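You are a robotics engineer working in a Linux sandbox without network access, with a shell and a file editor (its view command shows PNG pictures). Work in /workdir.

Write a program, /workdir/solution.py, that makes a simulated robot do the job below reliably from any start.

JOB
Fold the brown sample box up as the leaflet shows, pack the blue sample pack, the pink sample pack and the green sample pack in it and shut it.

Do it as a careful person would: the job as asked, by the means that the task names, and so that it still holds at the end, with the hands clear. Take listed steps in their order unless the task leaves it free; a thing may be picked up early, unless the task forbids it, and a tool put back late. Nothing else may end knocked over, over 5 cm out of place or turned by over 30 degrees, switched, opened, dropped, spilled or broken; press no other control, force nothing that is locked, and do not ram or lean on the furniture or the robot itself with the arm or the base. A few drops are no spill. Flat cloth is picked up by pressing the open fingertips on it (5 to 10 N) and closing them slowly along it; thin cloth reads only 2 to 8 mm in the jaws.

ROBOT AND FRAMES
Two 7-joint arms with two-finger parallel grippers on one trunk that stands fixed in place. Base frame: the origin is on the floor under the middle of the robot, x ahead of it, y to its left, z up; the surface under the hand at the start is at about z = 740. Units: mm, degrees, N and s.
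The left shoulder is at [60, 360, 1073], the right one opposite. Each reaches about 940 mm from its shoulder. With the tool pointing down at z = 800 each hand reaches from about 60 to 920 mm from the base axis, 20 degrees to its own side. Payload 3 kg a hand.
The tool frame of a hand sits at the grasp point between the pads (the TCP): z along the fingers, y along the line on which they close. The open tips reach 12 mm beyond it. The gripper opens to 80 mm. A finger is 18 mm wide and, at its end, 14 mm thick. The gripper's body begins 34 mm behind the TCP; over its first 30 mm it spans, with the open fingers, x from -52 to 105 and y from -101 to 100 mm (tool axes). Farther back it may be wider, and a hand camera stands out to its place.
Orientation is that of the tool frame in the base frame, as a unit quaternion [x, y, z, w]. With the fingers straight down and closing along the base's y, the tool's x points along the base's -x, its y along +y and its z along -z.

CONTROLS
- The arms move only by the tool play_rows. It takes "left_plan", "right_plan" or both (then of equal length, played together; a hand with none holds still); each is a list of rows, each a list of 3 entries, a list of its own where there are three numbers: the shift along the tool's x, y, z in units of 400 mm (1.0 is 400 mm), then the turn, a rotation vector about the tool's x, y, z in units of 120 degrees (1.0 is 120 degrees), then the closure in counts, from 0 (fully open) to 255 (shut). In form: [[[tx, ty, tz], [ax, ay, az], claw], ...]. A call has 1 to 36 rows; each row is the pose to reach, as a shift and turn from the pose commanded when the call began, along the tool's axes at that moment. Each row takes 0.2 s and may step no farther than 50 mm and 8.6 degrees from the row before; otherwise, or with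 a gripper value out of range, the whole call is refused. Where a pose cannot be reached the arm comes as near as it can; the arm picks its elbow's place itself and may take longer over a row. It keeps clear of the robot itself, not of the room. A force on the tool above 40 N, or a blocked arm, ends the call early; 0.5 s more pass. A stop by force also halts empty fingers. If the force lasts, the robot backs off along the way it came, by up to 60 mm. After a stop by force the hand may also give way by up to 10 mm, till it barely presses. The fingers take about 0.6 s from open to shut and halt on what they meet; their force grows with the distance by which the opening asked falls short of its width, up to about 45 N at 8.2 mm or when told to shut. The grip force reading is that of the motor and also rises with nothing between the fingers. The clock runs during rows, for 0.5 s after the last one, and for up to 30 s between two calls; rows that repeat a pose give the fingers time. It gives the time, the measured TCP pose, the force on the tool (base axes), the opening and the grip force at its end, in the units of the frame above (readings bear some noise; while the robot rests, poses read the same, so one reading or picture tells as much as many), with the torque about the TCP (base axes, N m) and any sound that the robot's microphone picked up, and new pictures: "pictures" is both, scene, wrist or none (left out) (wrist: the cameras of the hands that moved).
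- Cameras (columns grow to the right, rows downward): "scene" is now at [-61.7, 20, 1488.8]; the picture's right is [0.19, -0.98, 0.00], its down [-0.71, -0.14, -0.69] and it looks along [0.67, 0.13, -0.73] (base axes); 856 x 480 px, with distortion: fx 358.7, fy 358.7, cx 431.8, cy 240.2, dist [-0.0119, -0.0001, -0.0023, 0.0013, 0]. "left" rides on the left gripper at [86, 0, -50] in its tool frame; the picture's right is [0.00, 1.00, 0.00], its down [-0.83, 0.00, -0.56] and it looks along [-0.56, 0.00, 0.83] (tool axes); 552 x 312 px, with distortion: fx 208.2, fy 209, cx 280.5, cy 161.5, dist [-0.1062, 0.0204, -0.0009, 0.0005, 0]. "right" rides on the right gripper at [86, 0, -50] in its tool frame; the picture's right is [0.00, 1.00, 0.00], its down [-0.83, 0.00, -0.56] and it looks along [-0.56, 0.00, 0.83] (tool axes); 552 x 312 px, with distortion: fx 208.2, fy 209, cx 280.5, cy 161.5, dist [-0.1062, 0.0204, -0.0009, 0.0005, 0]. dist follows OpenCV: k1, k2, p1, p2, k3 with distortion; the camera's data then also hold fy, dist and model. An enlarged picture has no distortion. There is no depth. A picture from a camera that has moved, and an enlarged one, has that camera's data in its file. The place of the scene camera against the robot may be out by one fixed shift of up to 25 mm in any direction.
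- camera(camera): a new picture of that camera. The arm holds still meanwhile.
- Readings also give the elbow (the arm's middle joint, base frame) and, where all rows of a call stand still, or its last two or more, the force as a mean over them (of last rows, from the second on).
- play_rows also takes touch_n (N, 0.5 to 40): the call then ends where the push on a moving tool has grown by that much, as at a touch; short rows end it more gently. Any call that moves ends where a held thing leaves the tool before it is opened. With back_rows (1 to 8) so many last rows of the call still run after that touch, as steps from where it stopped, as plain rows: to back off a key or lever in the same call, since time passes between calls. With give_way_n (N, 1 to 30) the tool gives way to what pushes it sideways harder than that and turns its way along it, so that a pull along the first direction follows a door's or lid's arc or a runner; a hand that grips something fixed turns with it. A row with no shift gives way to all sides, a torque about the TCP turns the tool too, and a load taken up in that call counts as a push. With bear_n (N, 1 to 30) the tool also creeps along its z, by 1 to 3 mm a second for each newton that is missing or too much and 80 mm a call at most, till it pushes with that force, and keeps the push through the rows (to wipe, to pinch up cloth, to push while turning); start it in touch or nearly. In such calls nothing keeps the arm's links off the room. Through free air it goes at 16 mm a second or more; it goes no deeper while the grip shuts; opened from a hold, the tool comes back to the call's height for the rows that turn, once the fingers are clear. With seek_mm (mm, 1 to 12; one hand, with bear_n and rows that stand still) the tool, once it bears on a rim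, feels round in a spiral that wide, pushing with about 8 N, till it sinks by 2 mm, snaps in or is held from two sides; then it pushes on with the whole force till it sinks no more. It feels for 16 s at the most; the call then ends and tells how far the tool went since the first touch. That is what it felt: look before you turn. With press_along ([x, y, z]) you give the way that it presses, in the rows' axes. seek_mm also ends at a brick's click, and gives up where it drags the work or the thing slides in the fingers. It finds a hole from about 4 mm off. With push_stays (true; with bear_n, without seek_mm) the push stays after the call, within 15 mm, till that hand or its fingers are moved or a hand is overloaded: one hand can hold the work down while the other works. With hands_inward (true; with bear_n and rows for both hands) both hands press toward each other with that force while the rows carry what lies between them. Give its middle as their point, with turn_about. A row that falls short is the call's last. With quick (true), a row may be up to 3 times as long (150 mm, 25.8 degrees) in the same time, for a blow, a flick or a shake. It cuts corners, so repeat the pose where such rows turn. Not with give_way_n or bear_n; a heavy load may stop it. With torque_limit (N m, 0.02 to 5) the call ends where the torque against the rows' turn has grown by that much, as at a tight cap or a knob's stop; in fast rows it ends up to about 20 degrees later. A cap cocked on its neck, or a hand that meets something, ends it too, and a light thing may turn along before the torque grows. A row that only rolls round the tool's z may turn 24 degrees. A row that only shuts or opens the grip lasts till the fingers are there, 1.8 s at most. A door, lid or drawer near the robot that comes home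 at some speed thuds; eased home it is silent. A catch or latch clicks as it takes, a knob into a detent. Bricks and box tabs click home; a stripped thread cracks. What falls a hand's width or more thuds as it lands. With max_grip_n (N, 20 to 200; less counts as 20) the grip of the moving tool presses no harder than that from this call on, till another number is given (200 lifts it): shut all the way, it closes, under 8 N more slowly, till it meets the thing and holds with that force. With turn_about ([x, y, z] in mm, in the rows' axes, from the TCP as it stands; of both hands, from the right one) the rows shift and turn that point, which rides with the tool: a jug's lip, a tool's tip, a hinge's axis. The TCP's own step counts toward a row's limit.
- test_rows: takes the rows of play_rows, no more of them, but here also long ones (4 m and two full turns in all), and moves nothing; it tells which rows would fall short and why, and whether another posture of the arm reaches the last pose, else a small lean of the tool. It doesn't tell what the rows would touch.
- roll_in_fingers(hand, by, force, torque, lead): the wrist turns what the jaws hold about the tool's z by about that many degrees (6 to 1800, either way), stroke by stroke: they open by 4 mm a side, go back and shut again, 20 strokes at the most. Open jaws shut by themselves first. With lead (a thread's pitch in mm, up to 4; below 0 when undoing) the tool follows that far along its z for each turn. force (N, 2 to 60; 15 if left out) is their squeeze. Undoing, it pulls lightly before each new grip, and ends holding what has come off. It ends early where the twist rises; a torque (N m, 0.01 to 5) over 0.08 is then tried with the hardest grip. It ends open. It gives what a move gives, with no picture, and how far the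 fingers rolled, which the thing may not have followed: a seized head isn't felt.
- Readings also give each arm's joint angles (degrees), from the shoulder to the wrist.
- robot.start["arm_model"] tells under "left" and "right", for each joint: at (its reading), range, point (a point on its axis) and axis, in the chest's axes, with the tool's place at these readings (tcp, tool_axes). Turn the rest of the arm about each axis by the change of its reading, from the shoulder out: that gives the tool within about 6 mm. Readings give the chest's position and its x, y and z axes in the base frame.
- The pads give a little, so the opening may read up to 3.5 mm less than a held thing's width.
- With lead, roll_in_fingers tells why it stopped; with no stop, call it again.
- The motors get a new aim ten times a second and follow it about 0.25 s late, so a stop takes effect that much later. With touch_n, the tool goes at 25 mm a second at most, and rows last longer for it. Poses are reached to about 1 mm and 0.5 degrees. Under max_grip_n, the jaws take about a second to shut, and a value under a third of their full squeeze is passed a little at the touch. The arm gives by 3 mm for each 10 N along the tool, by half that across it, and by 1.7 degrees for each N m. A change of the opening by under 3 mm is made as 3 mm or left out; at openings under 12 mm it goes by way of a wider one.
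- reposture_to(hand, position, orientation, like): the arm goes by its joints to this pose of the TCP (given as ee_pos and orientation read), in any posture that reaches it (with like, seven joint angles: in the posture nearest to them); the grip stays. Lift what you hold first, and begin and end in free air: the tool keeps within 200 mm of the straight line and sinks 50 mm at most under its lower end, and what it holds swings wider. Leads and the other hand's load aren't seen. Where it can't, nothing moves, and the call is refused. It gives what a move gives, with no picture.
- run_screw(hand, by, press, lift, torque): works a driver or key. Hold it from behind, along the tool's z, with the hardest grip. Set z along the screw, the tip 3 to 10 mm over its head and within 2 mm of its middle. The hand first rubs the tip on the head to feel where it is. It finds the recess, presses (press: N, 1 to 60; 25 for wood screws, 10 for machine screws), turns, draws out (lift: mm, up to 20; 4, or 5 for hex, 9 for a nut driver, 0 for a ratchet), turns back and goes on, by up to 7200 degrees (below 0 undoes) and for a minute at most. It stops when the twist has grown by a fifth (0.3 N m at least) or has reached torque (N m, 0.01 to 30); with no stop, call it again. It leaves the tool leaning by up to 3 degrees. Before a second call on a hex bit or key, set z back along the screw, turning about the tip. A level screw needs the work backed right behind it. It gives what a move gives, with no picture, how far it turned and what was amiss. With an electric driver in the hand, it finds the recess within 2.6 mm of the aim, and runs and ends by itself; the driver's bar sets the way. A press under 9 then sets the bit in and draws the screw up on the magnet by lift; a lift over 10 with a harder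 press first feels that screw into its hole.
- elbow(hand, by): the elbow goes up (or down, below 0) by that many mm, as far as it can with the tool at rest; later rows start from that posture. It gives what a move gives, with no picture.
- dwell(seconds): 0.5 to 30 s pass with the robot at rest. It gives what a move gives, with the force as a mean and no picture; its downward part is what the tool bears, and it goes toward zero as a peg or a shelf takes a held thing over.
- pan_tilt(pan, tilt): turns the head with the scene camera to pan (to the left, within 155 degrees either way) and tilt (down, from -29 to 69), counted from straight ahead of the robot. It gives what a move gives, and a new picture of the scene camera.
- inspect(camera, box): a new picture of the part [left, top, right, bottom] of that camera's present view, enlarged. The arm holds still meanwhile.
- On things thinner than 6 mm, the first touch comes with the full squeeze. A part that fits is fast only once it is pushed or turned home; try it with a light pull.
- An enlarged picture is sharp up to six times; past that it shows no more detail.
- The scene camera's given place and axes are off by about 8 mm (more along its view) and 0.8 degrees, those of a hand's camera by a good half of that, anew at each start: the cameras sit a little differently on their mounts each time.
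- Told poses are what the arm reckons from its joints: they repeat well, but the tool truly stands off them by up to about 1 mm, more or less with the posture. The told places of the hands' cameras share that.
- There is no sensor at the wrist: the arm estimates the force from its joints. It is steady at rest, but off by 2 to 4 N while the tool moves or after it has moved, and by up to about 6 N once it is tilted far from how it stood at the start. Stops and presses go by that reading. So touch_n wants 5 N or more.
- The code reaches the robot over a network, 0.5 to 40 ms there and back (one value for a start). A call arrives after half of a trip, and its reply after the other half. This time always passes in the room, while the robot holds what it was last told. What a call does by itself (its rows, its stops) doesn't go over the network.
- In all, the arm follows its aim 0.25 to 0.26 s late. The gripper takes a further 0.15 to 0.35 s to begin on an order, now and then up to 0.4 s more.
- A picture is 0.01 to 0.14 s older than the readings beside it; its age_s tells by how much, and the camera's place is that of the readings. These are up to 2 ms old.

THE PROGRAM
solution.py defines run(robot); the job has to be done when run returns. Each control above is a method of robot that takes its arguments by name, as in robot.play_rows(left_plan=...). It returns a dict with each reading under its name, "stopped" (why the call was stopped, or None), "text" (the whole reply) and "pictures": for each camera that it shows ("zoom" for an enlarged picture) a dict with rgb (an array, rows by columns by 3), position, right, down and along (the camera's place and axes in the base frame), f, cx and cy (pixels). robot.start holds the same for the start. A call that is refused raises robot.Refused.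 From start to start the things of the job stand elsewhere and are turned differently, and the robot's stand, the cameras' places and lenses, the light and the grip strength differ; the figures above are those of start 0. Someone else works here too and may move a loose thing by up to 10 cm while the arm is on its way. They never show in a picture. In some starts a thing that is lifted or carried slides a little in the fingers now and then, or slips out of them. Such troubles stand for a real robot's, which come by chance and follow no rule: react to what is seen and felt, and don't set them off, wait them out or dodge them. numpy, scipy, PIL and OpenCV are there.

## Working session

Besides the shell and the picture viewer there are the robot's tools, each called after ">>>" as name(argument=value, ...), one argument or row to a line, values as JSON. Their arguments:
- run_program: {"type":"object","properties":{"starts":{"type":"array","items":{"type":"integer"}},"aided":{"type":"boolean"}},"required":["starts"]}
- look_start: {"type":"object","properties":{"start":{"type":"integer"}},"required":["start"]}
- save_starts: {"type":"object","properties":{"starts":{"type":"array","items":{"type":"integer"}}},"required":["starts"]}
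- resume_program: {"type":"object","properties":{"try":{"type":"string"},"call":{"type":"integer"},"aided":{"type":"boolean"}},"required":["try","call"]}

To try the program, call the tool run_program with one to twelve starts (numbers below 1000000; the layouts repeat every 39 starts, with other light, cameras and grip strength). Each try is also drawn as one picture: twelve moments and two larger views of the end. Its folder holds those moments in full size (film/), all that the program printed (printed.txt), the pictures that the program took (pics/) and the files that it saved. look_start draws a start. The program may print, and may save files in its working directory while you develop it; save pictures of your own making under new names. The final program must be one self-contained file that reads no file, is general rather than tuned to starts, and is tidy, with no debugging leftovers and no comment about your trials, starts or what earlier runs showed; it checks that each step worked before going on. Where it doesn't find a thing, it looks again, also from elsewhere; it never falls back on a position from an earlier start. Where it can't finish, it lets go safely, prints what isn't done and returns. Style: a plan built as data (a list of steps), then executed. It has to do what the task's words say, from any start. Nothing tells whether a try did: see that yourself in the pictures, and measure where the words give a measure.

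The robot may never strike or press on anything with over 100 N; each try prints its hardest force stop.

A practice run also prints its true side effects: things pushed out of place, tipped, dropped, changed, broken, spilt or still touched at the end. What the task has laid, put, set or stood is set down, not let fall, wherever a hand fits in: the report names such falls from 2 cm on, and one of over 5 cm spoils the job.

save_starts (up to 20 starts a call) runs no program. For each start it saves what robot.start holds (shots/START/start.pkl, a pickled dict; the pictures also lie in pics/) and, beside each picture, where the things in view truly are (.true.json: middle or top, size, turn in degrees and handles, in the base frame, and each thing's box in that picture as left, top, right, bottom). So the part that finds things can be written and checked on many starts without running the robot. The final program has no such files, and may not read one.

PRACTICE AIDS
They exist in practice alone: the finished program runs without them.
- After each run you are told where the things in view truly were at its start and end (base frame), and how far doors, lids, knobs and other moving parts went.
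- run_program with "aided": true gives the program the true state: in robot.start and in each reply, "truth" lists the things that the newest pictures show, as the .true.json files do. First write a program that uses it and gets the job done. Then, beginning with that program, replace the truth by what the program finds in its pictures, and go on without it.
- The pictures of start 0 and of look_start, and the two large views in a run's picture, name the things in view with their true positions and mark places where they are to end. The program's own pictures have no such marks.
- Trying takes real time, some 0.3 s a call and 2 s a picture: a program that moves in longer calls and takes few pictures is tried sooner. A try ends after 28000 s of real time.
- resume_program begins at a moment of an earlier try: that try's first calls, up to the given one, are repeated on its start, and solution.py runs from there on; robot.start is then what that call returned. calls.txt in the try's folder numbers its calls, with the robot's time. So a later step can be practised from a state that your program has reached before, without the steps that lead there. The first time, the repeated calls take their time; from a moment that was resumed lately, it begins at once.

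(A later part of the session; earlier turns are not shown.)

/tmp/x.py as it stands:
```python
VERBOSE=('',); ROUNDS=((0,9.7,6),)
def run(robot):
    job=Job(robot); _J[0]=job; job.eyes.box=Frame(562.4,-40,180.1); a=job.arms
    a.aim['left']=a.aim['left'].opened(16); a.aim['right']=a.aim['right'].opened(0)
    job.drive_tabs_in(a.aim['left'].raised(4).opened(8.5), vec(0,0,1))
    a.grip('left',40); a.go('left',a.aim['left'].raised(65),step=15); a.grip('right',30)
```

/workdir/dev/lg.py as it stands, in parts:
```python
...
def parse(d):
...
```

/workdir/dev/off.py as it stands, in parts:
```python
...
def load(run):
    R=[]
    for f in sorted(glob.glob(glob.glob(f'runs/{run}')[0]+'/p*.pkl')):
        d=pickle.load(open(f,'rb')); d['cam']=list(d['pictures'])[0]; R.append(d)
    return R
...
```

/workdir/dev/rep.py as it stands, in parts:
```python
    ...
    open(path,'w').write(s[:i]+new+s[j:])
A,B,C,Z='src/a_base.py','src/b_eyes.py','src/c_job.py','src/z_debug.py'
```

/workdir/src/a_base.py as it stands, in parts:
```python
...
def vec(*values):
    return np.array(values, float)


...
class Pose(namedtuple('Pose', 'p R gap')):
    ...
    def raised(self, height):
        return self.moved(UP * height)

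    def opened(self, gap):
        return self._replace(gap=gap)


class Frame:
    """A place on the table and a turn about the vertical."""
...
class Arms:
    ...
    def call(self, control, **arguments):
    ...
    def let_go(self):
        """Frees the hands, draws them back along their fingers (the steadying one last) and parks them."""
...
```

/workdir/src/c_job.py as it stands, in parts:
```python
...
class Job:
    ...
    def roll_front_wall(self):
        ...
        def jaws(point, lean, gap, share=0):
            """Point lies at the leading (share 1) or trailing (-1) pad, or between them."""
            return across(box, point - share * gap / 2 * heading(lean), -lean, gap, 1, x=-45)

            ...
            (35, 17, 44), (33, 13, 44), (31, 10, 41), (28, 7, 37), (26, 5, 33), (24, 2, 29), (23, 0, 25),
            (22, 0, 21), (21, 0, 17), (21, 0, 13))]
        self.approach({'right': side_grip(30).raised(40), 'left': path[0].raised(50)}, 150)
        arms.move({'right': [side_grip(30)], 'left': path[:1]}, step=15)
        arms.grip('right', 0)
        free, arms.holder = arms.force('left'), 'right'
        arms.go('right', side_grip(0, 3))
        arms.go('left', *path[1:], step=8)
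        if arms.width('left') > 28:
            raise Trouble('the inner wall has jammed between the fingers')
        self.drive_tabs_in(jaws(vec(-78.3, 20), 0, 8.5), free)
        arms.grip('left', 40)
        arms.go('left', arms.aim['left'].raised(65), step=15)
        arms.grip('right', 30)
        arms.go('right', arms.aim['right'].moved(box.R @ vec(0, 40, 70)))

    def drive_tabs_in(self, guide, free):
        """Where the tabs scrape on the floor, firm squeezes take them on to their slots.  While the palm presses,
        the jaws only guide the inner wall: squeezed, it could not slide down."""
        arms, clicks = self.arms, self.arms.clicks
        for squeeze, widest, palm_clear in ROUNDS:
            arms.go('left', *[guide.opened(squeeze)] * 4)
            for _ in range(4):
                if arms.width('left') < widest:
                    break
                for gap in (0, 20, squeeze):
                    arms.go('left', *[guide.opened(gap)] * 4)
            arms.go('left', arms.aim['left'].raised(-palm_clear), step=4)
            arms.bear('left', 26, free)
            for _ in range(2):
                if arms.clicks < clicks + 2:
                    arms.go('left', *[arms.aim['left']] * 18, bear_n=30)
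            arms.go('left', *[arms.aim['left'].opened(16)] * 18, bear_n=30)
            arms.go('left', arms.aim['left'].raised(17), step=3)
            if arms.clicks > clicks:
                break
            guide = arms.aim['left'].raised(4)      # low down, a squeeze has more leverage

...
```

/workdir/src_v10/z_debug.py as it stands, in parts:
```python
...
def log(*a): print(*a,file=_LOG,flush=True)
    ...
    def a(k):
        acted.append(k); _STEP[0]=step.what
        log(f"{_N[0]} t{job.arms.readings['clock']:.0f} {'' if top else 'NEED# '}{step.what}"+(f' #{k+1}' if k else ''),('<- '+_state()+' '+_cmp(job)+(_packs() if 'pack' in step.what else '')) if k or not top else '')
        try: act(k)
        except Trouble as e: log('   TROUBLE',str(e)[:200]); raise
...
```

```bash
cd /workdir && sed -i 's/ROUNDS=.*/ROUNDS=((6.5,9.7,6),)/' /tmp/x.py; ./mk b_eyes "$(cat /tmp/x.py)"
```

```text
(no output)
```

>>> resume_program(
  try="122_start4055",
  call=235,
  aided=true,
)

```text
start 4055: the program ran to its end; ended at 439 s after 12 calls; force stops 0; side effects: none; picture: runs/128_start4055/film.png
truly, at the start (base frame, mm): brown sample box middle [649.0, -147.0, 741.0], turned 142.0 degrees; blue sample pack middle [650.0, 159.0, 749.0], turned -18.0 degrees; brown sample box inside top [648.0, -148.0, 743.0], turned 142.0 degrees; pink sample pack middle [842.0, 187.0, 749.0], turned -109.0 degrees; green sample pack middle [541.0, 123.0, 749.0], turned -85.0 degrees; brown sample box back wall middle [583.0, -230.0, 741.0], turned to -0.0 degrees (shut 90.0, open 0.0); brown sample box lid middle [521.0, -309.0, 741.0], turned to -0.0 degrees (shut 90.0, open 0.0); brown sample box right back ear middle [493.0, -158.0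, 741.0], turned to 0.0 degrees (shut 90.0, open 0.0); brown sample box right lid wing middle [436.0, -246.0, 741.0], turned to 0.0 degrees (shut 90.0, open 0.0); brown sample box left back ear middle [674.0, -301.0, 741.0], turned to 0.0 degrees (shut 90.0, open 0.0); brown sample box right side middle [558.0, -75.0, 741.0], turned to 0.0 degrees (shut 90.0, open 0.0); brown sample box left lid wing middle [602.0, -377.0, 741.0], turned to 0.0 degrees (shut 90.0, open 0.0); brown sample box lid flap middle [462.0, -384.0, 741.0], turned to 0.0 degrees (shut 90.0, open 0.0); brown sample box left side middle [740.0, -218.0, 741.0], turned to 0.0 degrees (shut 90.0, open 0.0); brown sample box front wall middle [714.0, -64.0, 741.0], turned to -0.0 degrees (shut 90.0, open 0.0); brown sample box right front ear middle [624.0, 9.0, 741.0], turned to -0.0 degrees (shut 90.0, open 0.0)
truly, at the end (base frame, mm): brown sample box middle [562.0, -39.0, 742.0], turned 180.0 degrees; blue sample pack middle [621.0, 239.0, 749.0], turned -90.0 degrees; brown sample box inside top [562.0, -41.0, 743.0], turned 180.0 degrees; green sample pack middle [546.0, 238.0, 749.0], turned -90.0 degrees; brown sample box right back ear middle [497.0, -122.0, 766.0], turned to 79.1 degrees (shut 90.0, open 0.0); brown sample box right side middle [470.0, -39.0, 766.0], turned to 89.1 degrees (shut 90.0, open 0.0); brown sample box wall top middle [562.0, 39.0, 790.0], turned to 87.6 degrees (shut 90.0, open 0.0); brown sample box inner wall middle [562.0, 35.0, 766.0], turned to 91.6 degrees (shut 90.0, open 0.0); brown sample box front wall middle [562.0, 43.0, 766.0], turned to 89.4 degrees (shut 90.0, open 0.0); brown sample box left side middle [654.0, -39.0, 766.0], turned to 89.1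 degrees (shut 90.0, open 0.0); brown sample box back wall middle [562.0, -145.0, 742.0], turned to -0.0 degrees (shut 90.0, open 0.0); brown sample box right front ear middle [500.0, 39.0, 766.0], turned to 89.6 degrees (shut 90.0, open 0.0); brown sample box right lid wing middle [456.0, -248.0, 741.0], turned to -0.0 degrees (shut 90.0, open 0.0); brown sample box left back ear middle [627.0, -123.0, 766.0], turned to 77.8 degrees (shut 90.0, open 0.0); brown sample box lid middle [562.0, -245.0, 741.0], turned to 0.0 degrees (shut 90.0, open 0.0); leaflet middle [984.0, -171.0, 873.0], turned -87.0 degrees
truly, parts that move: brown sample box back wall turns from 90 (shut) to 0 (open) degrees: -0 at the start, -0 to 0.1 on the way, -0 at the end; brown sample box lid turns from 90 (shut) to 0 (open) degrees: -0 at the start, -0.1 to -0 on the way, 0 at the end; brown sample box right back ear turns from 90 (shut) to 0 (open) degrees: 0 at the start, 0 to 79.1 on the way, 79.1 at the end; brown sample box right lid wing turns from 90 (shut) to 0 (open) degrees: 0 at the start, 0 to 0 on the way, -0 at the end; brown sample box left back ear turns from 90 (shut) to 0 (open) degrees: 0 at the start, 0 to 77.8 on the way, 77.8 at the end; brown sample box right side turns from 90 (shut) to 0 (open) degrees: 0 at the start, 0 to 89.8 on the way, 89.1 at the end; brown sample box left lid wing turns from 90 (shut) to 0 (open) degrees: 0 at the start, 0 to 0 on the way, 0 at the end; brown sample box lid flap turns from 90 (shut) to 0 (open) degrees: 0 at the start, 0 to 0 on the way, 0 at the end
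```

>>> resume_program(
  try="121_start4055",
  call=190,
  aided=true,
)

```text
start 4055: the program ran to its end; ended at 373 s after 12 calls; force stops 0; side effects: none; picture: runs/129_start4055/film.png
truly, at the start (base frame, mm): brown sample box middle [649.0, -147.0, 741.0], turned 142.0 degrees; blue sample pack middle [650.0, 159.0, 749.0], turned -18.0 degrees; brown sample box inside top [648.0, -148.0, 743.0], turned 142.0 degrees; pink sample pack middle [842.0, 187.0, 749.0], turned -109.0 degrees; green sample pack middle [541.0, 123.0, 749.0], turned -85.0 degrees; brown sample box back wall middle [583.0, -230.0, 741.0], turned to -0.0 degrees (shut 90.0, open 0.0); brown sample box lid middle [521.0, -309.0, 741.0], turned to -0.0 degrees (shut 90.0, open 0.0); brown sample box right back ear middle [493.0, -158.0, 741.0], turned to 0.0 degrees (shut 90.0, open 0.0); brown sample box right lid wing middle [436.0, -246.0, 741.0], turned to 0.0 degrees (shut 90.0, open 0.0); brown sample box left back ear middle [674.0, -301.0, 741.0], turned to 0.0 degrees (shut 90.0, open 0.0); brown sample box right side middle [558.0, -75.0, 741.0], turned to 0.0 degrees (shut 90.0, open 0.0); brown sample box left lid wing middle [602.0, -377.0, 741.0], turned to 0.0 degrees (shut 90.0, open 0.0); brown sample box lid flap middle [462.0, -384.0, 741.0], turned to 0.0 degrees (shut 90.0, open 0.0); brown sample box left side middle [740.0, -218.0, 741.0], turned to 0.0 degrees (shut 90.0, open 0.0); brown sample box front wall middle [714.0, -64.0, 741.0], turned to -0.0 degrees (shut 90.0, open 0.0); brown sample box right front ear middle [624.0, 9.0, 741.0], turned to -0.0 degrees (shut 90.0, open 0.0)
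truly, at the end (base frame, mm): brown sample box middle [568.0, -40.0, 741.0], turned 180.0 degrees; blue sample pack middle [622.0, 238.0, 749.0], turned -90.0 degrees; brown sample box inside top [568.0, -42.0, 743.0], turned 180.0 degrees; green sample pack middle [547.0, 237.0, 749.0], turned -90.0 degrees; brown sample box right back ear middle [502.0, -123.0, 766.0], turned to 78.5 degrees (shut 90.0, open 0.0); brown sample box right side middle [476.0, -39.0, 766.0], turned to 89.0 degrees (shut 90.0, open 0.0); brown sample box wall top middle [568.0, 39.0, 790.0], turned to 87.1 degrees (shut 90.0, open 0.0); brown sample box inner wall middle [568.0, 35.0, 766.0], turned to 92.1 degrees (shut 90.0, open 0.0); brown sample box front wall middle [568.0, 42.0, 766.0], turned to 89.4 degrees (shut 90.0, open 0.0); brown sample box left side middle [660.0, -41.0, 766.0], turned to 89.1 degrees (shut 90.0, open 0.0); brown sample box back wall middle [567.0, -146.0, 742.0], turned to 0.0 degrees (shut 90.0, open 0.0); brown sample box right front ear middle [506.0, 39.0, 766.0], turned to 89.6 degrees (shut 90.0, open 0.0); brown sample box right lid wing middle [461.0, -249.0, 741.0], turned to -0.0 degrees (shut 90.0, open 0.0); brown sample box left back ear middle [633.0, -124.0, 766.0], turned to 77.8 degrees (shut 90.0, open 0.0); brown sample box lid middle [567.0, -246.0, 742.0], turned to -0.0 degrees (shut 90.0, open 0.0); leaflet middle [984.0, -171.0, 873.0], turned -87.0 degrees
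truly, parts that move: brown sample box back wall turns from 90 (shut) to 0 (open) degrees: -0 at the start, -0 to 0.1 on the way, 0 at the end; brown sample box lid turns from 90 (shut) to 0 (open) degrees: -0 at the start, -0.1 to -0 on the way, -0 at the end; brown sample box right back ear turns from 90 (shut) to 0 (open) degrees: 0 at the start, 0 to 78.5 on the way, 78.5 at the end; brown sample box right lid wing turns from 90 (shut) to 0 (open) degrees: 0 at the start, 0 to 0 on the way, -0 at the end; brown sample box left back ear turns from 90 (shut) to 0 (open) degrees: 0 at the start, 0 to 77.8 on the way, 77.8 at the end; brown sample box right side turns from 90 (shut) to 0 (open) degrees: 0 at the start, 0 to 89.3 on the way, 89 at the end; brown sample box left lid wing turns from 90 (shut) to 0 (open) degrees: 0 at the start, 0 to 0 on the way, 0 at the end; brown sample box lid flap turns from 90 (shut) to 0 (open) degrees: 0 at the start, 0 to 0 on the way, 0 at the end
```

```bash
cd /workdir && for r in 128 129; do cut -c1-200 runs/${r}_start4055/log.txt | sed 's/NS.*FW/FW/'; echo; done
```

```text
      1 L[-44.9 -79.1 25.6] f[-1.0 -2.7 -2.2] w9.2 g12 box(563,-40,180,t3) FW90 WT69 IW111
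      2 L[-45.8 -79.0 21.8] f[-1.2 -4.1 3.9] w9.2 g12 box(563,-40,180,t1) FW90 WT69 IW111
      3 L[-46.2 -78.8 19.2] f[1.5 -5.1 10.1] w9.2 g12 box(563,-40,180) FW90 WT69 IW111
      4 L[-46.6 -78.7 18.4] f[3.7 -7.0 21.6] w9.2 g12 box(563,-40,180) FW90 WT69 IW111
      5 L[-46.7 -78.6 18.2] f[5.2 -8.1 26.0] w9.2 g12 box(563,-40,179) FW90 WT71 IW109
      6 L[-46.7 -78.4 17.5] f[6.0 -7.2 29.2] w9.4 g12 box(563,-40,179) FW90 WT77 IW103
      7 L[-46.8 -78.2 17.2] f[6.1 -7.3 29.6] w9.4 g12 box(563,-41,179) FW90 WT80 IW101
   ! 8 heard: click, click
      8 L[-47.2 -76.6 16.0] f[6.9 -4.4 30.5] w16.2 g0 box(563,-41,179) FW91 WT88 IW92
      9 L[-45.0 -78.3 19.1] f[-0.7 -0.3 2.0] w16.2 g0 box(563,-40,179,t1) FW90 WT88 IW92
      10 L[-45.0 -78.4 19.0] f[-0.6 -0.4 2.2] w40.3 g0 box(563,-40,179,t1) FW89 WT88 IW92
      11 L[-44.8 -78.2 83.7] f[-0.2 0.7 0.0] w40.3 g0 box(563,-40,180,t2) FW89 WT88 IW92
      12 R[93.9 52.7 35.9] f[-0.7 -0.9 0.7] w29.6 g0 box(562,-39,180) FW89 WT88 IW92

      1 L[-51.4 -78.9 25.1] f[-0.9 -2.0 -2.4] w9.2 g7 box(569,-40,180,t3) FW90 WT67 IW113
      2 L[-52.4 -78.6 20.6] f[-1.2 -2.0 3.2] w9.2 g7 box(569,-40,180,t1) FW90 WT67 IW113
      3 L[-52.6 -78.6 18.6] f[1.7 -4.2 12.5] w9.2 g7 box(569,-40,179) FW90 WT66 IW113
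      4 L[-52.7 -78.5 18.3] f[3.8 -6.3 23.4] w9.2 g7 box(569,-40,179) FW90 WT68 IW112
      5 L[-52.8 -78.4 18.1] f[4.5 -6.7 25.7] w9.4 g7 box(569,-40,179) FW90 WT70 IW110
      6 L[-53.1 -78.1 17.5] f[5.6 -7.1 29.5] w9.8 g8 box(569,-41,179) FW90 WT76 IW104
   ! 7 heard: click, click
      7 L[-53.3 -77.9 17.1] f[5.7 -5.8 29.9] w9.6 g8 box(569,-41,179) FW90 WT80 IW100
      8 L[-53.2 -75.9 16.4] f[6.2 -4.4 29.7] w15.6 g0 box(569,-41,179) FW91 WT87 IW92
      9 L[-51.3 -77.8 19.2] f[0.0 0.7 1.4] w15.6 g0 box(568,-40,179,t1) FW90 WT87 IW92
      10 L[-51.2 -77.1 19.8] f[1.2 -0.2 0.5] w39.6 g0 box(568,-40,179,t1) FW89 WT87 IW92
      11 L[-50.9 -77.9 84.2] f[1.6 -1.0 -0.3] w39.6 g0 box(568,-40,179,t2) FW89 WT87 IW92
      12 R[88.1 52.7 35.7] f[-0.3 0.8 -0.8] w29.6 g0 box(568,-40,180) FW89 WT87 IW92
```

```bash
cd /workdir && python3 - <<'E'
def sub(f,a,b):
    s=open(f).read(); assert s.count(a)==1,(f,a,s.count(a)); open(f,'w').write(s.replace(a,b))
C='src/c_job.py'
sub(C,"in ROUNDS:","in ((8.5, 10.3, 16), (6.5, 9.7, 6), (7.5, 9.7, 6), (6.5, 9.7, 6)):")
sub(C,"self.drive_tabs_in(jaws(vec(-78.3, 20), 0, 8.5), free)","self.drive_tabs_in(jaws(vec(-78.3, 20), 0, 0), free)")
sub(C,'''        """Where the tabs scrape on the floor, firm squeezes take them on to their slots.  While the palm presses,
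        the jaws only guide the inner wall: squeezed, it could not slide down."""
''','''        """Where the tabs scrape on the floor, firm squeezes take them on to their slots.

        While the palm presses, the jaws only guide the inner wall: clamped, it could not slide down.
        If no click follows, it is guided more tightly, and lower down where the pads have more leverage.
        """
''')
sub(C,"raised(4)      # low down, a squeeze has more leverage","raised(4)")
E
./mr 122_start4055 243 'roll the inner' "UNTIL='press the back ears'"; grep -n -A26 "def drive_tabs_in" src/c_job.py
```

```text
state of call 243
467:    def drive_tabs_in(self, guide, free):
468-        """Where the tabs scrape on the floor, firm squeezes take them on to their slots.
469-
470-        While the palm presses, the jaws only guide the inner wall: clamped, it could not slide down.
471-        If no click follows, it is guided more tightly, and lower down where the pads have more leverage.
472-        """
473-        arms, clicks = self.arms, self.arms.clicks
474-        for squeeze, widest, palm_clear in ((8.5, 10.3, 16), (6.5, 9.7, 6), (7.5, 9.7, 6), (6.5, 9.7, 6)):
475-            arms.go('left', *[guide.opened(squeeze)] * 4)
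476-            for _ in range(4):
477-                if arms.width('left') < widest:
478-                    break
479-                for gap in (0, 20, squeeze):
480-                    arms.go('left', *[guide.opened(gap)] * 4)
481-            arms.go('left', arms.aim['left'].raised(-palm_clear), step=4)
482-            arms.bear('left', 26, free)
483-            for _ in range(2):
484-                if arms.clicks < clicks + 2:
485-                    arms.go('left', *[arms.aim['left']] * 18, bear_n=30)
486-            arms.go('left', *[arms.aim['left'].opened(16)] * 18, bear_n=30)
487-            arms.go('left', arms.aim['left'].raised(17), step=3)
488-            if arms.clicks > clicks:
489-                break
490-            guide = arms.aim['left'].raised(4)
491-
492-    def seat_front_wall(self):
493-        arms, box = self.arms, self.eyes.box
```

>>> resume_program(
  try="122_start4055",
  call=243,
  aided=true,
)

```text
start 4055: the program ran to its end; ended at 470 s after 26 calls; force stops 0; side effects: none; picture: runs/130_start4055/film.png
truly, at the start (base frame, mm): brown sample box middle [649.0, -147.0, 741.0], turned 142.0 degrees; blue sample pack middle [650.0, 159.0, 749.0], turned -18.0 degrees; brown sample box inside top [648.0, -148.0, 743.0], turned 142.0 degrees; pink sample pack middle [842.0, 187.0, 749.0], turned -109.0 degrees; green sample pack middle [541.0, 123.0, 749.0], turned -85.0 degrees; brown sample box back wall middle [583.0, -230.0, 741.0], turned to -0.0 degrees (shut 90.0, open 0.0); brown sample box lid middle [521.0, -309.0, 741.0], turned to -0.0 degrees (shut 90.0, open 0.0); brown sample box right back ear middle [493.0, -158.0, 741.0], turned to 0.0 degrees (shut 90.0, open 0.0); brown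 sample box right lid wing middle [436.0, -246.0, 741.0], turned to 0.0 degrees (shut 90.0, open 0.0); brown sample box left back ear middle [674.0, -301.0, 741.0], turned to 0.0 degrees (shut 90.0, open 0.0); brown sample box right side middle [558.0, -75.0, 741.0], turned to 0.0 degrees (shut 90.0, open 0.0); brown sample box left lid wing middle [602.0, -377.0, 741.0], turned to 0.0 degrees (shut 90.0, open 0.0); brown sample box lid flap middle [462.0, -384.0, 741.0], turned to 0.0 degrees (shut 90.0, open 0.0); brown sample box left side middle [740.0, -218.0, 741.0], turned to 0.0 degrees (shut 90.0, open 0.0); brown sample box front wall middle [714.0, -64.0, 741.0], turned to -0.0 degrees (shut 90.0, open 0.0); brown sample box right front ear middle [624.0, 9.0, 741.0], turned to -0.0 degrees (shut 90.0, open 0.0)
truly, at the end (base frame, mm): brown sample box middle [561.0, -38.0, 742.0], turned -180.0 degrees; blue sample pack middle [621.0, 239.0, 749.0], turned -90.0 degrees; brown sample box inside top [561.0, -40.0, 743.0], turned -180.0 degrees; pink sample pack middle [842.0, 187.0, 749.0], turned -109.0 degrees; green sample pack middle [546.0, 238.0, 749.0], turned -90.0 degrees; brown sample box lid flap middle [562.0, -340.0, 742.0], turned to 0.1 degrees (shut 90.0, open 0.0); brown sample box right lid wing middle [456.0, -248.0, 741.0], turned to -0.0 degrees (shut 90.0, open 0.0); brown sample box lid middle [562.0, -244.0, 741.0], turned to 0.0 degrees (shut 90.0, open 0.0); brown sample box left lid wing middle [667.0, -247.0, 742.0], turned to 0.3 degrees (shut 90.0, open 0.0); brown sample box right back ear middle [496.0, -122.0, 766.0], turned to 79.0 degrees (shut 90.0, open 0.0); brown sample box back wall middle [561.0, -144.0, 742.0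], turned to -0.0 degrees (shut 90.0, open 0.0); brown sample box left back ear middle [627.0, -122.0, 766.0], turned to 77.7 degrees (shut 90.0, open 0.0)
truly, parts that move: brown sample box back wall turns from 90 (shut) to 0 (open) degrees: -0 at the start, -0 to 0.1 on the way, -0 at the end; brown sample box lid turns from 90 (shut) to 0 (open) degrees: -0 at the start, -0.1 to -0 on the way, 0 at the end; brown sample box right back ear turns from 90 (shut) to 0 (open) degrees: 0 at the start, 0 to 79.1 on the way, 79 at the end; brown sample box right lid wing turns from 90 (shut) to 0 (open) degrees: 0 at the start, 0 to 0 on the way, -0 at the end; brown sample box left back ear turns from 90 (shut) to 0 (open) degrees: 0 at the start, 0 to 77.8 on the way, 77.7 at the end; brown sample box right side turns from 90 (shut) to 0 (open) degrees: 0 at the start, 0 to 90.3 on the way, 89.1 at the end; brown sample box left lid wing turns from 90 (shut) to 0 (open) degrees: 0 at the start, 0 to 0.3 on the way, 0.3 at the end; brown sample box lid flap turns from 90 (shut) to 0 (open) degrees: 0 at the start, 0 to 0.2 on the way, 0.1 at the end
Not done: press the back ears in; raise the back wall; fold the near wing up; fold the far wing up; fold the flap up; set the tray down; set the tray well on the table; press the tabs home; pack the blue pack; pack the pink pack; make room for the green pack; pack the green pack; leave room for the wings; shut the lid
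```

```bash
cd /workdir && cut -c1-200 runs/130_start4055/log.txt | sed 's/NS.*FW/FW/'
```

```text
edge 486 left 400 station 570 -40 box(563,-39,180) NBE79 FBE78  b(-58,-278,9,-90) p(-279,-226,9,71) g(17,-277,9,-90) err(-2.1,0.4,0.4) 
4 t427 roll the inner wall over 
      5 L[-44.9 -86.6 98.4] f[-0.1 0.2 0.9] w70.2 g0 R[93.6 53.1 77.3] f[-0.9 0.4 -0.1] w29.6 g0 box(563,-39,180) FW52 WT43 IW64
      7 L[-45.1 -87.5 48.2] f[-0.0 -1.1 0.8] w70.2 g0 R[93.7 52.7 36.9] f[-0.7 1.3 0.6] w29.6 g0 box(563,-39,180) FW52 WT43 IW64
      8 R[93.8 53.0 36.2] f[-0.5 1.8 0.2] w2.7 g25 box(560,-38,180) FW50 WT43 IW64
      9 R[93.8 53.1 35.7] f[0.5 1.9 3.8] w2.7 g25 box(560,-38,180,t2) FW50 WT43 IW64
      10 L[-45.3 -73.4 38.9] f[1.0 5.3 10.1] w20.3 g18 box(562,-39,180) FW89 WT46 IW109
      11 L[-45.3 -77.8 33.2] f[-0.1 1.4 5.5] w9.4 g3 box(562,-40,180) FW90 WT62 IW117
      12 L[-45.5 -79.0 18.9] f[-0.6 -4.2 8.9] w9.6 g4 box(561,-39,180) FW90 WT67 IW113
      13 L[-45.8 -78.8 18.2] f[3.0 -5.9 19.1] w10.1 g5 box(561,-39,180) FW90 WT71 IW108
      14 L[-45.9 -78.6 17.8] f[5.2 -5.9 25.5] w10.4 g5 box(561,-39,180) FW90 WT75 IW104
      15 L[-45.7 -78.4 17.4] f[5.5 -6.1 25.7] w10.4 g6 box(561,-39,180) FW90 WT77 IW102
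   ! 16 heard: click, click
      16 L[-45.9 -78.0 17.0] f[7.5 -7.5 30.4] w10.7 g6 box(561,-39,180) FW90 WT80 IW99
      17 L[-46.5 -76.7 16.1] f[8.9 -7.0 31.4] w15.6 g0 box(561,-39,180) FW91 WT88 IW91
      18 L[-44.7 -78.8 19.7] f[0.7 0.6 0.8] w15.6 g0 box(561,-39,180,t1) FW90 WT88 IW91
      19 L[-44.4 -77.8 20.3] f[0.1 -0.1 0.4] w39.6 g0 box(561,-39,180,t2) FW89 WT88 IW91
      20 L[-44.8 -78.7 84.8] f[0.4 0.2 -0.5] w39.6 g0 box(561,-38,180,t2) FW89 WT88 IW91
      21 R[93.4 52.9 35.2] f[-1.0 0.4 -0.7] w29.6 g0 box(561,-38,180) FW89 WT88 IW91
      22 R[93.3 92.8 103.1] f[-0.7 0.8 -0.7] w29.6 g0 box(561,-38,180) FW89 WT88 IW91
      23 L[86.8 -539.3 186.6] f[0.9 -0.0 -0.3] w39.6 g0 R[94.1 460.9 190.2] f[-0.8 0.3 -0.5] w29.6 g0 box(561,-38,180) FW89 WT88 IW91
    ok box(561,-38,180) FW89 WT88 IW91  err(-1.9,0.1,0.6) WT+11
end 26
```

```bash
cd /workdir && sed -i "s/if arms.width('left') > 28:/if arms.width('left') > 36:/" src/c_job.py && cat > /tmp/x.py <<'E'
VERBOSE=('',)
def run(robot):
    job=Job(robot); _J[0]=job; job.eyes.box=Frame(562.4,-40,180.1); a=job.arms
    a.aim['left']=a.aim['left'].opened(8.5); a.aim['right']=a.aim['right'].opened(0)
    a.let_go()
E
./mk b_eyes "$(cat /tmp/x.py)"
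```

```text
(no output)
```

>>> resume_program(
  try="122_start4055",
  call=263,
  aided=true,
)

```text
start 4055: the program ran to its end; ended at 475 s after 8 calls; force stops 1, the hardest at 47 N; side effects: none; picture: runs/131_start4055/film.png
truly, at the start (base frame, mm): brown sample box middle [649.0, -147.0, 741.0], turned 142.0 degrees; blue sample pack middle [650.0, 159.0, 749.0], turned -18.0 degrees; brown sample box inside top [648.0, -148.0, 743.0], turned 142.0 degrees; pink sample pack middle [842.0, 187.0, 749.0], turned -109.0 degrees; green sample pack middle [541.0, 123.0, 749.0], turned -85.0 degrees; brown sample box back wall middle [583.0, -230.0, 741.0], turned to -0.0 degrees (shut 90.0, open 0.0); brown sample box lid middle [521.0, -309.0, 741.0], turned to -0.0 degrees (shut 90.0, open 0.0); brown sample box right back ear middle [493.0, -158.0, 741.0], turned to 0.0 degrees (shut 90.0, open 0.0); brown sample box right lid wing middle [436.0, -246.0, 741.0], turned to 0.0 degrees (shut 90.0, open 0.0); brown sample box left back ear middle [674.0, -301.0, 741.0], turned to 0.0 degrees (shut 90.0, open 0.0); brown sample box right side middle [558.0, -75.0, 741.0], turned to 0.0 degrees (shut 90.0, open 0.0); brown sample box left lid wing middle [602.0, -377.0, 741.0], turned to 0.0 degrees (shut 90.0, open 0.0); brown sample box lid flap middle [462.0, -384.0, 741.0], turned to 0.0 degrees (shut 90.0, open 0.0); brown sample box left side middle [740.0, -218.0, 741.0], turned to 0.0 degrees (shut 90.0, open 0.0); brown sample box front wall middle [714.0, -64.0, 741.0], turned to -0.0 degrees (shut 90.0, open 0.0); brown sample box right front ear middle [624.0, 9.0, 741.0], turned to -0.0 degrees (shut 90.0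, open 0.0)
truly, at the end (base frame, mm): brown sample box middle [562.0, -37.0, 742.0], turned -180.0 degrees; blue sample pack middle [621.0, 239.0, 749.0], turned -90.0 degrees; brown sample box inside top [562.0, -39.0, 743.0], turned -180.0 degrees; pink sample pack middle [842.0, 187.0, 749.0], turned -109.0 degrees; green sample pack middle [546.0, 238.0, 749.0], turned -90.0 degrees; brown sample box lid flap middle [564.0, -339.0, 742.0], turned to 0.1 degrees (shut 90.0, open 0.0); brown sample box right lid wing middle [458.0, -247.0, 741.0], turned to -0.0 degrees (shut 90.0, open 0.0); brown sample box lid middle [564.0, -243.0, 741.0], turned to 0.0 degrees (shut 90.0, open 0.0); brown sample box left lid wing middle [669.0, -246.0, 742.0], turned to 0.3 degrees (shut 90.0, open 0.0); brown sample box right back ear middle [493.0, -121.0, 770.0], turned to 79.0 degrees (shut 90.0, open 0.0); brown sample box back wall middle [563.0, -143.0, 742.0], turned to -0.0 degrees (shut 90.0, open 0.0); brown sample box left back ear middle [633.0, -120.0, 770.0], turned to 77.8 degrees (shut 90.0, open 0.0)
truly, parts that move: brown sample box back wall turns from 90 (shut) to 0 (open) degrees: -0 at the start, -0 to 0.1 on the way, -0 at the end; brown sample box lid turns from 90 (shut) to 0 (open) degrees: -0 at the start, -0 to -0 on the way, 0 at the end; brown sample box right back ear turns from 90 (shut) to 0 (open) degrees: 0 at the start, 0 to 79.1 on the way, 79 at the end; brown sample box right lid wing turns from 90 (shut) to 0 (open) degrees: 0 at the start, 0 to 0 on the way, -0 at the end; brown sample box left back ear turns from 90 (shut) to 0 (open) degrees: 0 at the start, 0 to 77.8 on the way, 77.8 at the end; brown sample box right side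 turns from 90 (shut) to 0 (open) degrees: 0 at the start, 0 to 91.2 on the way, 79 at the end; brown sample box left lid wing turns from 90 (shut) to 0 (open) degrees: 0 at the start, 0 to 0.3 on the way, 0.3 at the end; brown sample box lid flap turns from 90 (shut) to 0 (open) degrees: 0 at the start, 0 to 0.2 on the way, 0.1 at the end
```

```bash
cd /workdir && cut -c1-200 runs/131_start4055/log.txt | sed 's/NS.*FW/FW/'; ./mr 122_start4055 125 'fold the front ears' "UNTIL='fold the back ears'"; sed -n 124,146p runs/122_start4055/calls.txt | tr '\n' ';'
```

```text
      1 L[-45.6 -71.6 42.3] f[-0.3 0.2 -0.1] w57.6 g1 box(563,-37,180) FW73 WT28 IW65
      2 L[-44.7 -70.5 101.2] f[0.7 0.5 -0.6] w57.3 g0 box(562,-37,180) FW51 WT29 IW65
      3 R[93.0 50.3 36.9] f[-0.3 0.2 -0.6] w32.8 g0 box(562,-37,180) FW51 WT29 IW65
      4 R[95.5 66.4 94.9] f[0.4 0.6 -0.5] w32.8 g0 box(562,-37,180) FW51 WT29 IW65
      5 L[92.2 -540.5 189.7] f[0.4 -0.0 1.0] w57.3 g0 box(562,-37,180) FW51 WT29 IW65
      6 R[93.5 460.4 189.3] f[-1.0 0.6 -0.3] w32.8 g0 box(562,-37,180) FW51 WT29 IW65
state of call 125
124 205.6 s camera;125 206.3 s inspect;126 210.7 s play_rows;127 210.7 s inspect;128 212.1 s play_rows;129 212.8 s play_rows;130 213.9 s play_rows;131 215.0 s play_rows;132 216.1 s play_rows;133 217.6 s play_rows;134 219.2 s play_rows;135 222.7 s play_rows;136 225.6 s play_rows;137 226.4 s reposture_to;138 227.2 s reposture_to;139 227.2 s camera;140 227.9 s inspect;141 232.5 s play_rows;142 232.5 s inspect;143 233.9 s play_rows;144 235.0 s play_rows;145 236.2 s play_rows;146 237.3 s play_rows;
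```

>>> resume_program(
  try="122_start4055",
  call=125,
  aided=true,
)

```text
start 4055: the program ran to its end; ended at 255 s after 27 calls; force stops 1, the hardest at 40 N; side effects: none; picture: runs/132_start4055/film.png
truly, at the start (base frame, mm): brown sample box middle [649.0, -147.0, 741.0], turned 142.0 degrees; blue sample pack middle [650.0, 159.0, 749.0], turned -18.0 degrees; brown sample box inside top [648.0, -148.0, 743.0], turned 142.0 degrees; pink sample pack middle [842.0, 187.0, 749.0], turned -109.0 degrees; green sample pack middle [541.0, 123.0, 749.0], turned -85.0 degrees; brown sample box back wall middle [583.0, -230.0, 741.0], turned to -0.0 degrees (shut 90.0, open 0.0); brown sample box lid middle [521.0, -309.0, 741.0], turned to -0.0 degrees (shut 90.0, open 0.0); brown sample box right back ear middle [493.0, -158.0, 741.0], turned to 0.0 degrees (shut 90.0, open 0.0); brown sample box right lid wing middle [436.0, -246.0, 741.0], turned to 0.0 degrees (shut 90.0, open 0.0); brown sample box left back ear middle [674.0, -301.0, 741.0], turned to 0.0 degrees (shut 90.0, open 0.0); brown sample box right side middle [558.0, -75.0, 741.0], turned to 0.0 degrees (shut 90.0, open 0.0); brown sample box left lid wing middle [602.0, -377.0, 741.0], turned to 0.0 degrees (shut 90.0, open 0.0); brown sample box lid flap middle [462.0, -384.0, 741.0], turned to 0.0 degrees (shut 90.0, open 0.0); brown sample box left side middle [740.0, -218.0, 741.0], turned to 0.0 degrees (shut 90.0, open 0.0); brown sample box front wall middle [714.0, -64.0, 741.0], turned to -0.0 degrees (shut 90.0, open 0.0); brown sample box right front ear middle [624.0, 9.0, 741.0], turned to -0.0 degrees (shut 90.0, open 0.0)
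truly, at the end (base frame, mm): brown sample box middle [567.0, -40.0, 742.0], turned 180.0 degrees; blue sample pack middle [621.0, 239.0, 749.0], turned -90.0 degrees; brown sample box inside top [567.0, -42.0, 743.0], turned 180.0 degrees; pink sample pack middle [842.0, 187.0, 749.0], turned -109.0 degrees; green sample pack middle [546.0, 238.0, 749.0], turned -90.0 degrees; brown sample box lid flap middle [565.0, -343.0, 742.0], turned to 0.1 degrees (shut 90.0, open 0.0); brown sample box right lid wing middle [460.0, -249.0, 741.0], turned to -0.0 degrees (shut 90.0, open 0.0); brown sample box lid middle [566.0, -247.0, 741.0], turned to 0.1 degrees (shut 90.0, open 0.0); brown sample box left lid wing middle [671.0, -250.0, 742.0], turned to 0.1 degrees (shut 90.0, open 0.0); brown sample box right back ear middle [470.0, -145.0, 765.0], turned to -1.0 degrees (shut 90.0, open 0.0); brown sample box back wall middle [566.0, -146.0, 742.0], turned to -0.1 degrees (shut 90.0, open 0.0); brown sample box inner wall middle [568.0, 120.0, 742.0], turned to -0.0 degrees (shut 90.0, open 0.0); brown sample box left back ear middle [663.0, -146.0, 765.0], turned to -0.7 degrees (shut 90.0, open 0.0)
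truly, parts that move: brown sample box back wall turns from 90 (shut) to 0 (open) degrees: -0 at the start, -0.5 to 0.1 on the way, -0.1 at the end; brown sample box lid turns from 90 (shut) to 0 (open) degrees: -0 at the start, -0.1 to 0.5 on the way, 0.1 at the end; brown sample box right back ear turns from 90 (shut) to 0 (open) degrees: 0 at the start, -4.6 to 0 on the way, -1 at the end; brown sample box right lid wing turns from 90 (shut) to 0 (open) degrees: 0 at the start, 0 to 0 on the way, -0 at the end; brown sample box left back ear turns from 90 (shut) to 0 (open) degrees: 0 at the start, -7.7 to 0.1 on the way, -0.7 at the end; brown sample box right side turns from 90 (shut) to 0 (open) degrees: 0 at the start, 0 to 136.8 on the way, 78.1 at the end; brown sample box left lid wing turns from 90 (shut) to 0 (open) degrees: 0 at the start, 0 to 0.1 on the way, 0.1 at the end; brown sample box lid flap turns from 90 (shut) to 0 (open) degrees: 0 at the start, 0 to 0.1 on the way, 0.1 at the end
Not done: fold the back ears in; lift the front wall; roll the inner wall over; click the tabs in; press the back ears in; raise the back wall; fold the near wing up; fold the far wing up; fold the flap up; set the tray down; set the tray well on the table; press the tabs home; pack the blue pack; pack the pink pack; make room for the green pack; pack the green pack; leave room for the wings; shut the lid
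```

```bash
cd /workdir && cut -c1-200 runs/132_start4055/log.txt
```

```text
edge 486 left 400 station 570 -40 box(569,-40,179)   b(-47,-280,9,-89) p(-269,-232,9,72) g(28,-278,9,-89) err(-1.9,0.0,0.4) 
4 t208 fold the front ears in 
      5 L[-101.5 -108.2 73.0] f[1.0 -1.4 0.4] w30.0 g0 R[-0.3 183.1 22.0] f[-0.4 2.2 -0.3] w0.0 g20 box(569,-40,179) FS79
      7 R[-0.1 182.8 16.0] f[3.5 3.4 17.0] w0.0 g20 box(569,-40,179) FS79
      8 R[-0.1 182.8 16.0] f[3.5 1.7 19.7] w0.0 g19 box(569,-40,179) FS79
      9 L[-96.2 -108.0 38.4] f[1.2 0.3 1.2] w30.0 g0 box(569,-40,179) FS79
      10 L[-97.5 -108.4 38.8] f[-0.5 -0.9 1.3] w2.7 g25 box(568,-40,179) FS83
      11 L[-69.2 -68.5 42.3] f[-1.5 -5.2 0.8] w2.7 g25 box(567,-40,180) FS83 FFE112
      12 L[-77.2 -57.7 42.0] f[2.0 -9.4 4.3] w3.6 g25 box(567,-40,180) FS80 FFE136
      14 L[-67.0 -78.7 43.4] f[-1.7 -1.6 2.6] w2.7 g25 box(567,-40,180) FS81 FFE91
      15 L[-73.1 -78.3 91.8] f[0.7 -0.9 0.4] w19.8 g0 box(567,-40,180) FS79 FFE78
      16 L[98.9 -107.4 38.9] f[1.6 -0.3 1.0] w29.6 g0 box(567,-40,180) NS78 FS79 FFE78
      17 L[98.5 -108.3 38.0] f[0.1 -0.9 -0.3] w2.7 g25 box(567,-40,180) NS81 FS79 FFE78
      18 L[70.0 -66.8 43.1] f[1.1 -2.9 0.2] w2.7 g25 box(567,-40,180) NS81 FS79 NFE112 FFE78
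      19 L[77.9 -56.3 42.2] f[-2.4 -4.9 2.0] w3.6 g25 box(568,-40,180) NS78 FS79 NFE136 FFE78
      21 L[68.1 -78.5 43.7] f[2.2 1.0 -0.3] w2.7 g25 box(568,-40,180) NS79 FS79 NFE90 FFE78
      22 L[76.0 -78.1 93.1] f[-0.5 -1.3 -0.8] w19.8 g0 box(568,-40,180) NS78 FS79 NFE79 FFE78
      23 R[0.0 182.8 85.2] f[-0.9 1.1 0.6] w0.0 g20 box(567,-40,180) NS78 FS79 NFE79 FFE78
      24 L[102.9 -539.2 190.4] f[0.5 -0.3 0.2] w19.8 g0 R[93.0 460.6 189.9] f[-0.6 0.5 0.1] w0.0 g20 box(567,-40,180) NS78 FS79 NFE79 FFE78
    ok box(567,-40,180) NS78 FS79 NFE79 FFE78  err(-1.0,0.0,-0.2) 
end 27
```

```bash
cd /workdir && cat > /tmp/x.py <<'E'
VERBOSE=('',)
def run(robot):
    log(robot.start['text'][:1500])
    job=Job(robot); _J[0]=job; job.eyes.box=Frame(567,-40,179.7); a=job.arms
    for k in range(3):
        r=a.call('dwell',seconds=0.5); log(r['right_wrist_force'],r['right_ee_pos'],r['right_ft_torque'],r['right_joint angles'])
E
./mk b_eyes "$(cat /tmp/x.py)"
```

```text
(no output)
```

>>> resume_program(
  try="122_start4055",
  call=130,
  aided=true,
)

```text
start 4055: the program ran to its end; ended at 217 s after 3 calls; force stops 0; side effects: sample box lid is still touched; picture: runs/133_start4055/film.png
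truly, at the start (base frame, mm): brown sample box middle [649.0, -147.0, 741.0], turned 142.0 degrees; blue sample pack middle [650.0, 159.0, 749.0], turned -18.0 degrees; brown sample box inside top [648.0, -148.0, 743.0], turned 142.0 degrees; pink sample pack middle [842.0, 187.0, 749.0], turned -109.0 degrees; green sample pack middle [541.0, 123.0, 749.0], turned -85.0 degrees; brown sample box back wall middle [583.0, -230.0, 741.0], turned to -0.0 degrees (shut 90.0, open 0.0); brown sample box lid middle [521.0, -309.0, 741.0], turned to -0.0 degrees (shut 90.0, open 0.0); brown sample box right back ear middle [493.0, -158.0, 741.0], turned to 0.0 degrees (shut 90.0, open 0.0); brown sample box right lid wing middle [436.0, -246.0, 741.0], turned to 0.0 degrees (shut 90.0, open 0.0); brown sample box left back ear middle [674.0, -301.0, 741.0], turned to 0.0 degrees (shut 90.0, open 0.0); brown sample box right side middle [558.0, -75.0, 741.0], turned to 0.0 degrees (shut 90.0, open 0.0); brown sample box left lid wing middle [602.0, -377.0, 741.0], turned to 0.0 degrees (shut 90.0, open 0.0); brown sample box lid flap middle [462.0, -384.0, 741.0], turned to 0.0 degrees (shut 90.0, open 0.0); brown sample box left side middle [740.0, -218.0, 741.0], turned to 0.0 degrees (shut 90.0, open 0.0); brown sample box front wall middle [714.0, -64.0, 741.0], turned to -0.0 degrees (shut 90.0, open 0.0); brown sample box right front ear middle [624.0, 9.0, 741.0], turned to -0.0 degrees (shut 90.0, open 0.0)
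truly, at the end (base frame, mm): brown sample box middle [569.0, -40.0, 742.0], turned 179.0 degrees; blue sample pack middle [621.0, 239.0, 749.0], turned -90.0 degrees; brown sample box inside top [569.0, -42.0, 743.0], turned 179.0 degrees; pink sample pack middle [842.0, 187.0, 749.0], turned -109.0 degrees; green sample pack middle [546.0, 238.0, 749.0], turned -90.0 degrees; brown sample box left front ear middle [667.0, 66.0, 765.0], turned to -0.7 degrees (shut 90.0, open 0.0); brown sample box lid middle [565.0, -246.0, 741.0], turned to 0.1 degrees (shut 90.0, open 0.0); brown sample box back wall middle [567.0, -146.0, 741.0], turned to -0.1 degrees (shut 90.0, open 0.0); brown sample box front wall middle [571.0, 66.0, 742.0], turned to 0.0 degrees (shut 90.0, open 0.0); brown sample box wall top middle [571.0, 93.0, 742.0], turned to 0.0 degrees (shut 90.0, open 0.0); brown sample box right lid wing middle [460.0, -248.0, 741.0], turned to -0.0 degrees (shut 90.0, open 0.0); brown sample box left side middle [665.0, -42.0, 765.0], turned to 79.4 degrees (shut 90.0, open 0.0); brown sample box left lid wing middle [671.0, -251.0, 741.0], turned to 0.0 degrees (shut 90.0, open 0.0); brown sample box inner wall middle [571.0, 120.0, 742.0], turned to -0.0 degrees (shut 90.0, open 0.0); brown sample box lid flap middle [564.0, -342.0, 741.0], turned to 0.1 degrees (shut 90.0, open 0.0); brown sample box right back ear middle [470.0, -144.0, 765.0], turned to -1.0 degrees (shut 90.0, open 0.0)
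truly, parts that move: brown sample box back wall turns from 90 (shut) to 0 (open) degrees: -0 at the start, -0.1 to -0 on the way, -0.1 at the end; brown sample box lid turns from 90 (shut) to 0 (open) degrees: -0 at the start, -0 to 0.1 on the way, 0.1 at the end; brown sample box right back ear turns from 90 (shut) to 0 (open) degrees: 0 at the start, -1 to 0 on the way, -1 at the end; brown sample box right lid wing turns from 90 (shut) to 0 (open) degrees: 0 at the start, 0 to 0 on the way, -0 at the end; brown sample box left back ear turns from 90 (shut) to 0 (open) degrees: 0 at the start, -0.7 to 0 on the way, -0.7 at the end; brown sample box right side turns from 90 (shut) to 0 (open) degrees: 0 at the start, 0 to 0 on the way, 0 at the end; brown sample box left lid wing turns from 90 (shut) to 0 (open) degrees: 0 at the start, 0 to 0 on the way, 0 at the end; brown sample box lid flap turns from 90 (shut) to 0 (open) degrees: 0 at the start, 0 to 0.1 on the way, 0.1 at the end
```

```bash
cd /workdir && cut -c1-300 $(ls -d runs/*_start4055 | tail -1)/log.txt; python3 - <<'E'
import pickle,numpy as np
np.set_printoptions(precision=1,suppress=True)
for n in (125,127,142,156):
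    d=pickle.load(open(f'runs/122_start4055/p{n:04d}.pkl','rb')); r=d['read']
    print(n,d['aim']['right'][0],r['right_ee_pos'],r['right_wrist_force'],r['right_joint angles'])
E
```

```text
clock: 213.9
left_ee_pos: [664.0, 66.7, 779.0]
left_orientation: [0.711, 0.7, -0.045, -0.048]
left_wrist_force: [-0.1, 0.9, 2.1]
left_ft_torque: [0.02, -0.05, 0.01]
left_grip_width: 30.0
left_gripper_force: 0.2
left_joint angles: [-15.8, 67.1, 54.4, 86.2, -53.7, 64.3, -39.4]
left_elbow: [376.2, 379.9, 1152.1]
right_ee_pos: [564.5, -223.5, 756.1]
right_orientation: [-0.701, 0.708, 0.059, 0.062]
right_wrist_force: [-4.8, -3.2, 21.1]
right_ft_torque: [-0.22, 0.17, 0.08]
right_grip_width: 0.0
right_gripper_force: 19.3
right_joint angles: [-50.2, 58.3, 56.1, 125.5, -70.3, 37.8, -34.5]
right_elbow: [300.0, -541.3, 1199.9]
left joints allow a turn about the tool's z of: [170.0, -210.0]
chest position: [-0.7, -0.1, 1073.1]
chest axes: [[1.0, 0.0, 0.0005], [0.0, 1.0, -0.0001], [-0.0005, 0.0001, 1.0]]
head pan, tilt: [-4.0, 48.1]
stops so far: 1, the hardest at 40 N
[-4.4, -3.2, 20.9] [564.5, -223.5, 756.1] [-0.21, 0.16, 0.08] [-50.3, 58.3, 56.1, 125.5, -70.3, 37.8, -34.5]
[-4.4, -3.0, 20.9] [564.5, -223.5, 756.1] [-0.22, 0.17, 0.07] [-50.3, 58.3, 56.1, 125.5, -70.3, 37.8, -34.5]
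[-4.2, -3.1, 20.7] [564.5, -223.5, 756.1] [-0.21, 0.18, 0.08] [-50.3, 58.3, 56.1, 125.5, -70.3, 37.8, -34.5]
125 [ 470. -500.  930.] [469.9, -500.1, 929.7] [0.2, -0.1, 0.3] [-115.8, 49.4, 96.0, 144.4, -59.7, 61.0, -67.3]
127 [ 565.  -223.2  761.8] [564.5, -223.0, 761.5] [0.8, -0.2, 0.0] [-51.0, 58.1, 57.1, 125.8, -69.6, 38.4, -35.0]
142 [ 564.7 -223.3  761.8] [564.7, -223.6, 762.1] [1.1, -1.9, -0.3] [-50.1, 56.8, 56.2, 126.0, -68.3, 37.4, -35.7]
156 [ 564.8 -222.9  761.8] [564.3, -222.7, 761.7] [0.5, -0.8, -1.0] [-50.8, 57.9, 57.1, 125.8, -69.4, 38.5, -35.5]
```

```bash
cd /workdir && ./fin && wc -l solution.py && awk 'length>120' solution.py | wc -l && python3 -m pyflakes solution.py 2>&1 | head; grep -n "ROUNDS\|WIDEST\|partial" solution.py | head; python3 -c "import ast;ast.parse(open('solution.py').read());print('ok')"
```

```text
1754 solution.py
1754 solution.py
0
python3.13: No module named pyflakes
9:from functools import partial
1655:        return Step(what, act, partial(job.folded, least, *names), [dict.fromkeys(names, usual)], 5)
1667:                     partial(job.off_the_tray, colour))
1668:        return Step(f'pack the {colour} pack', lambda k: job.pack(colour, x), partial(job.packed, colour, most),
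1698:            Step('roll the inner wall over', lambda k: job.roll_front_wall(), partial(job.folded, 80, 'front wall'),
ok
```

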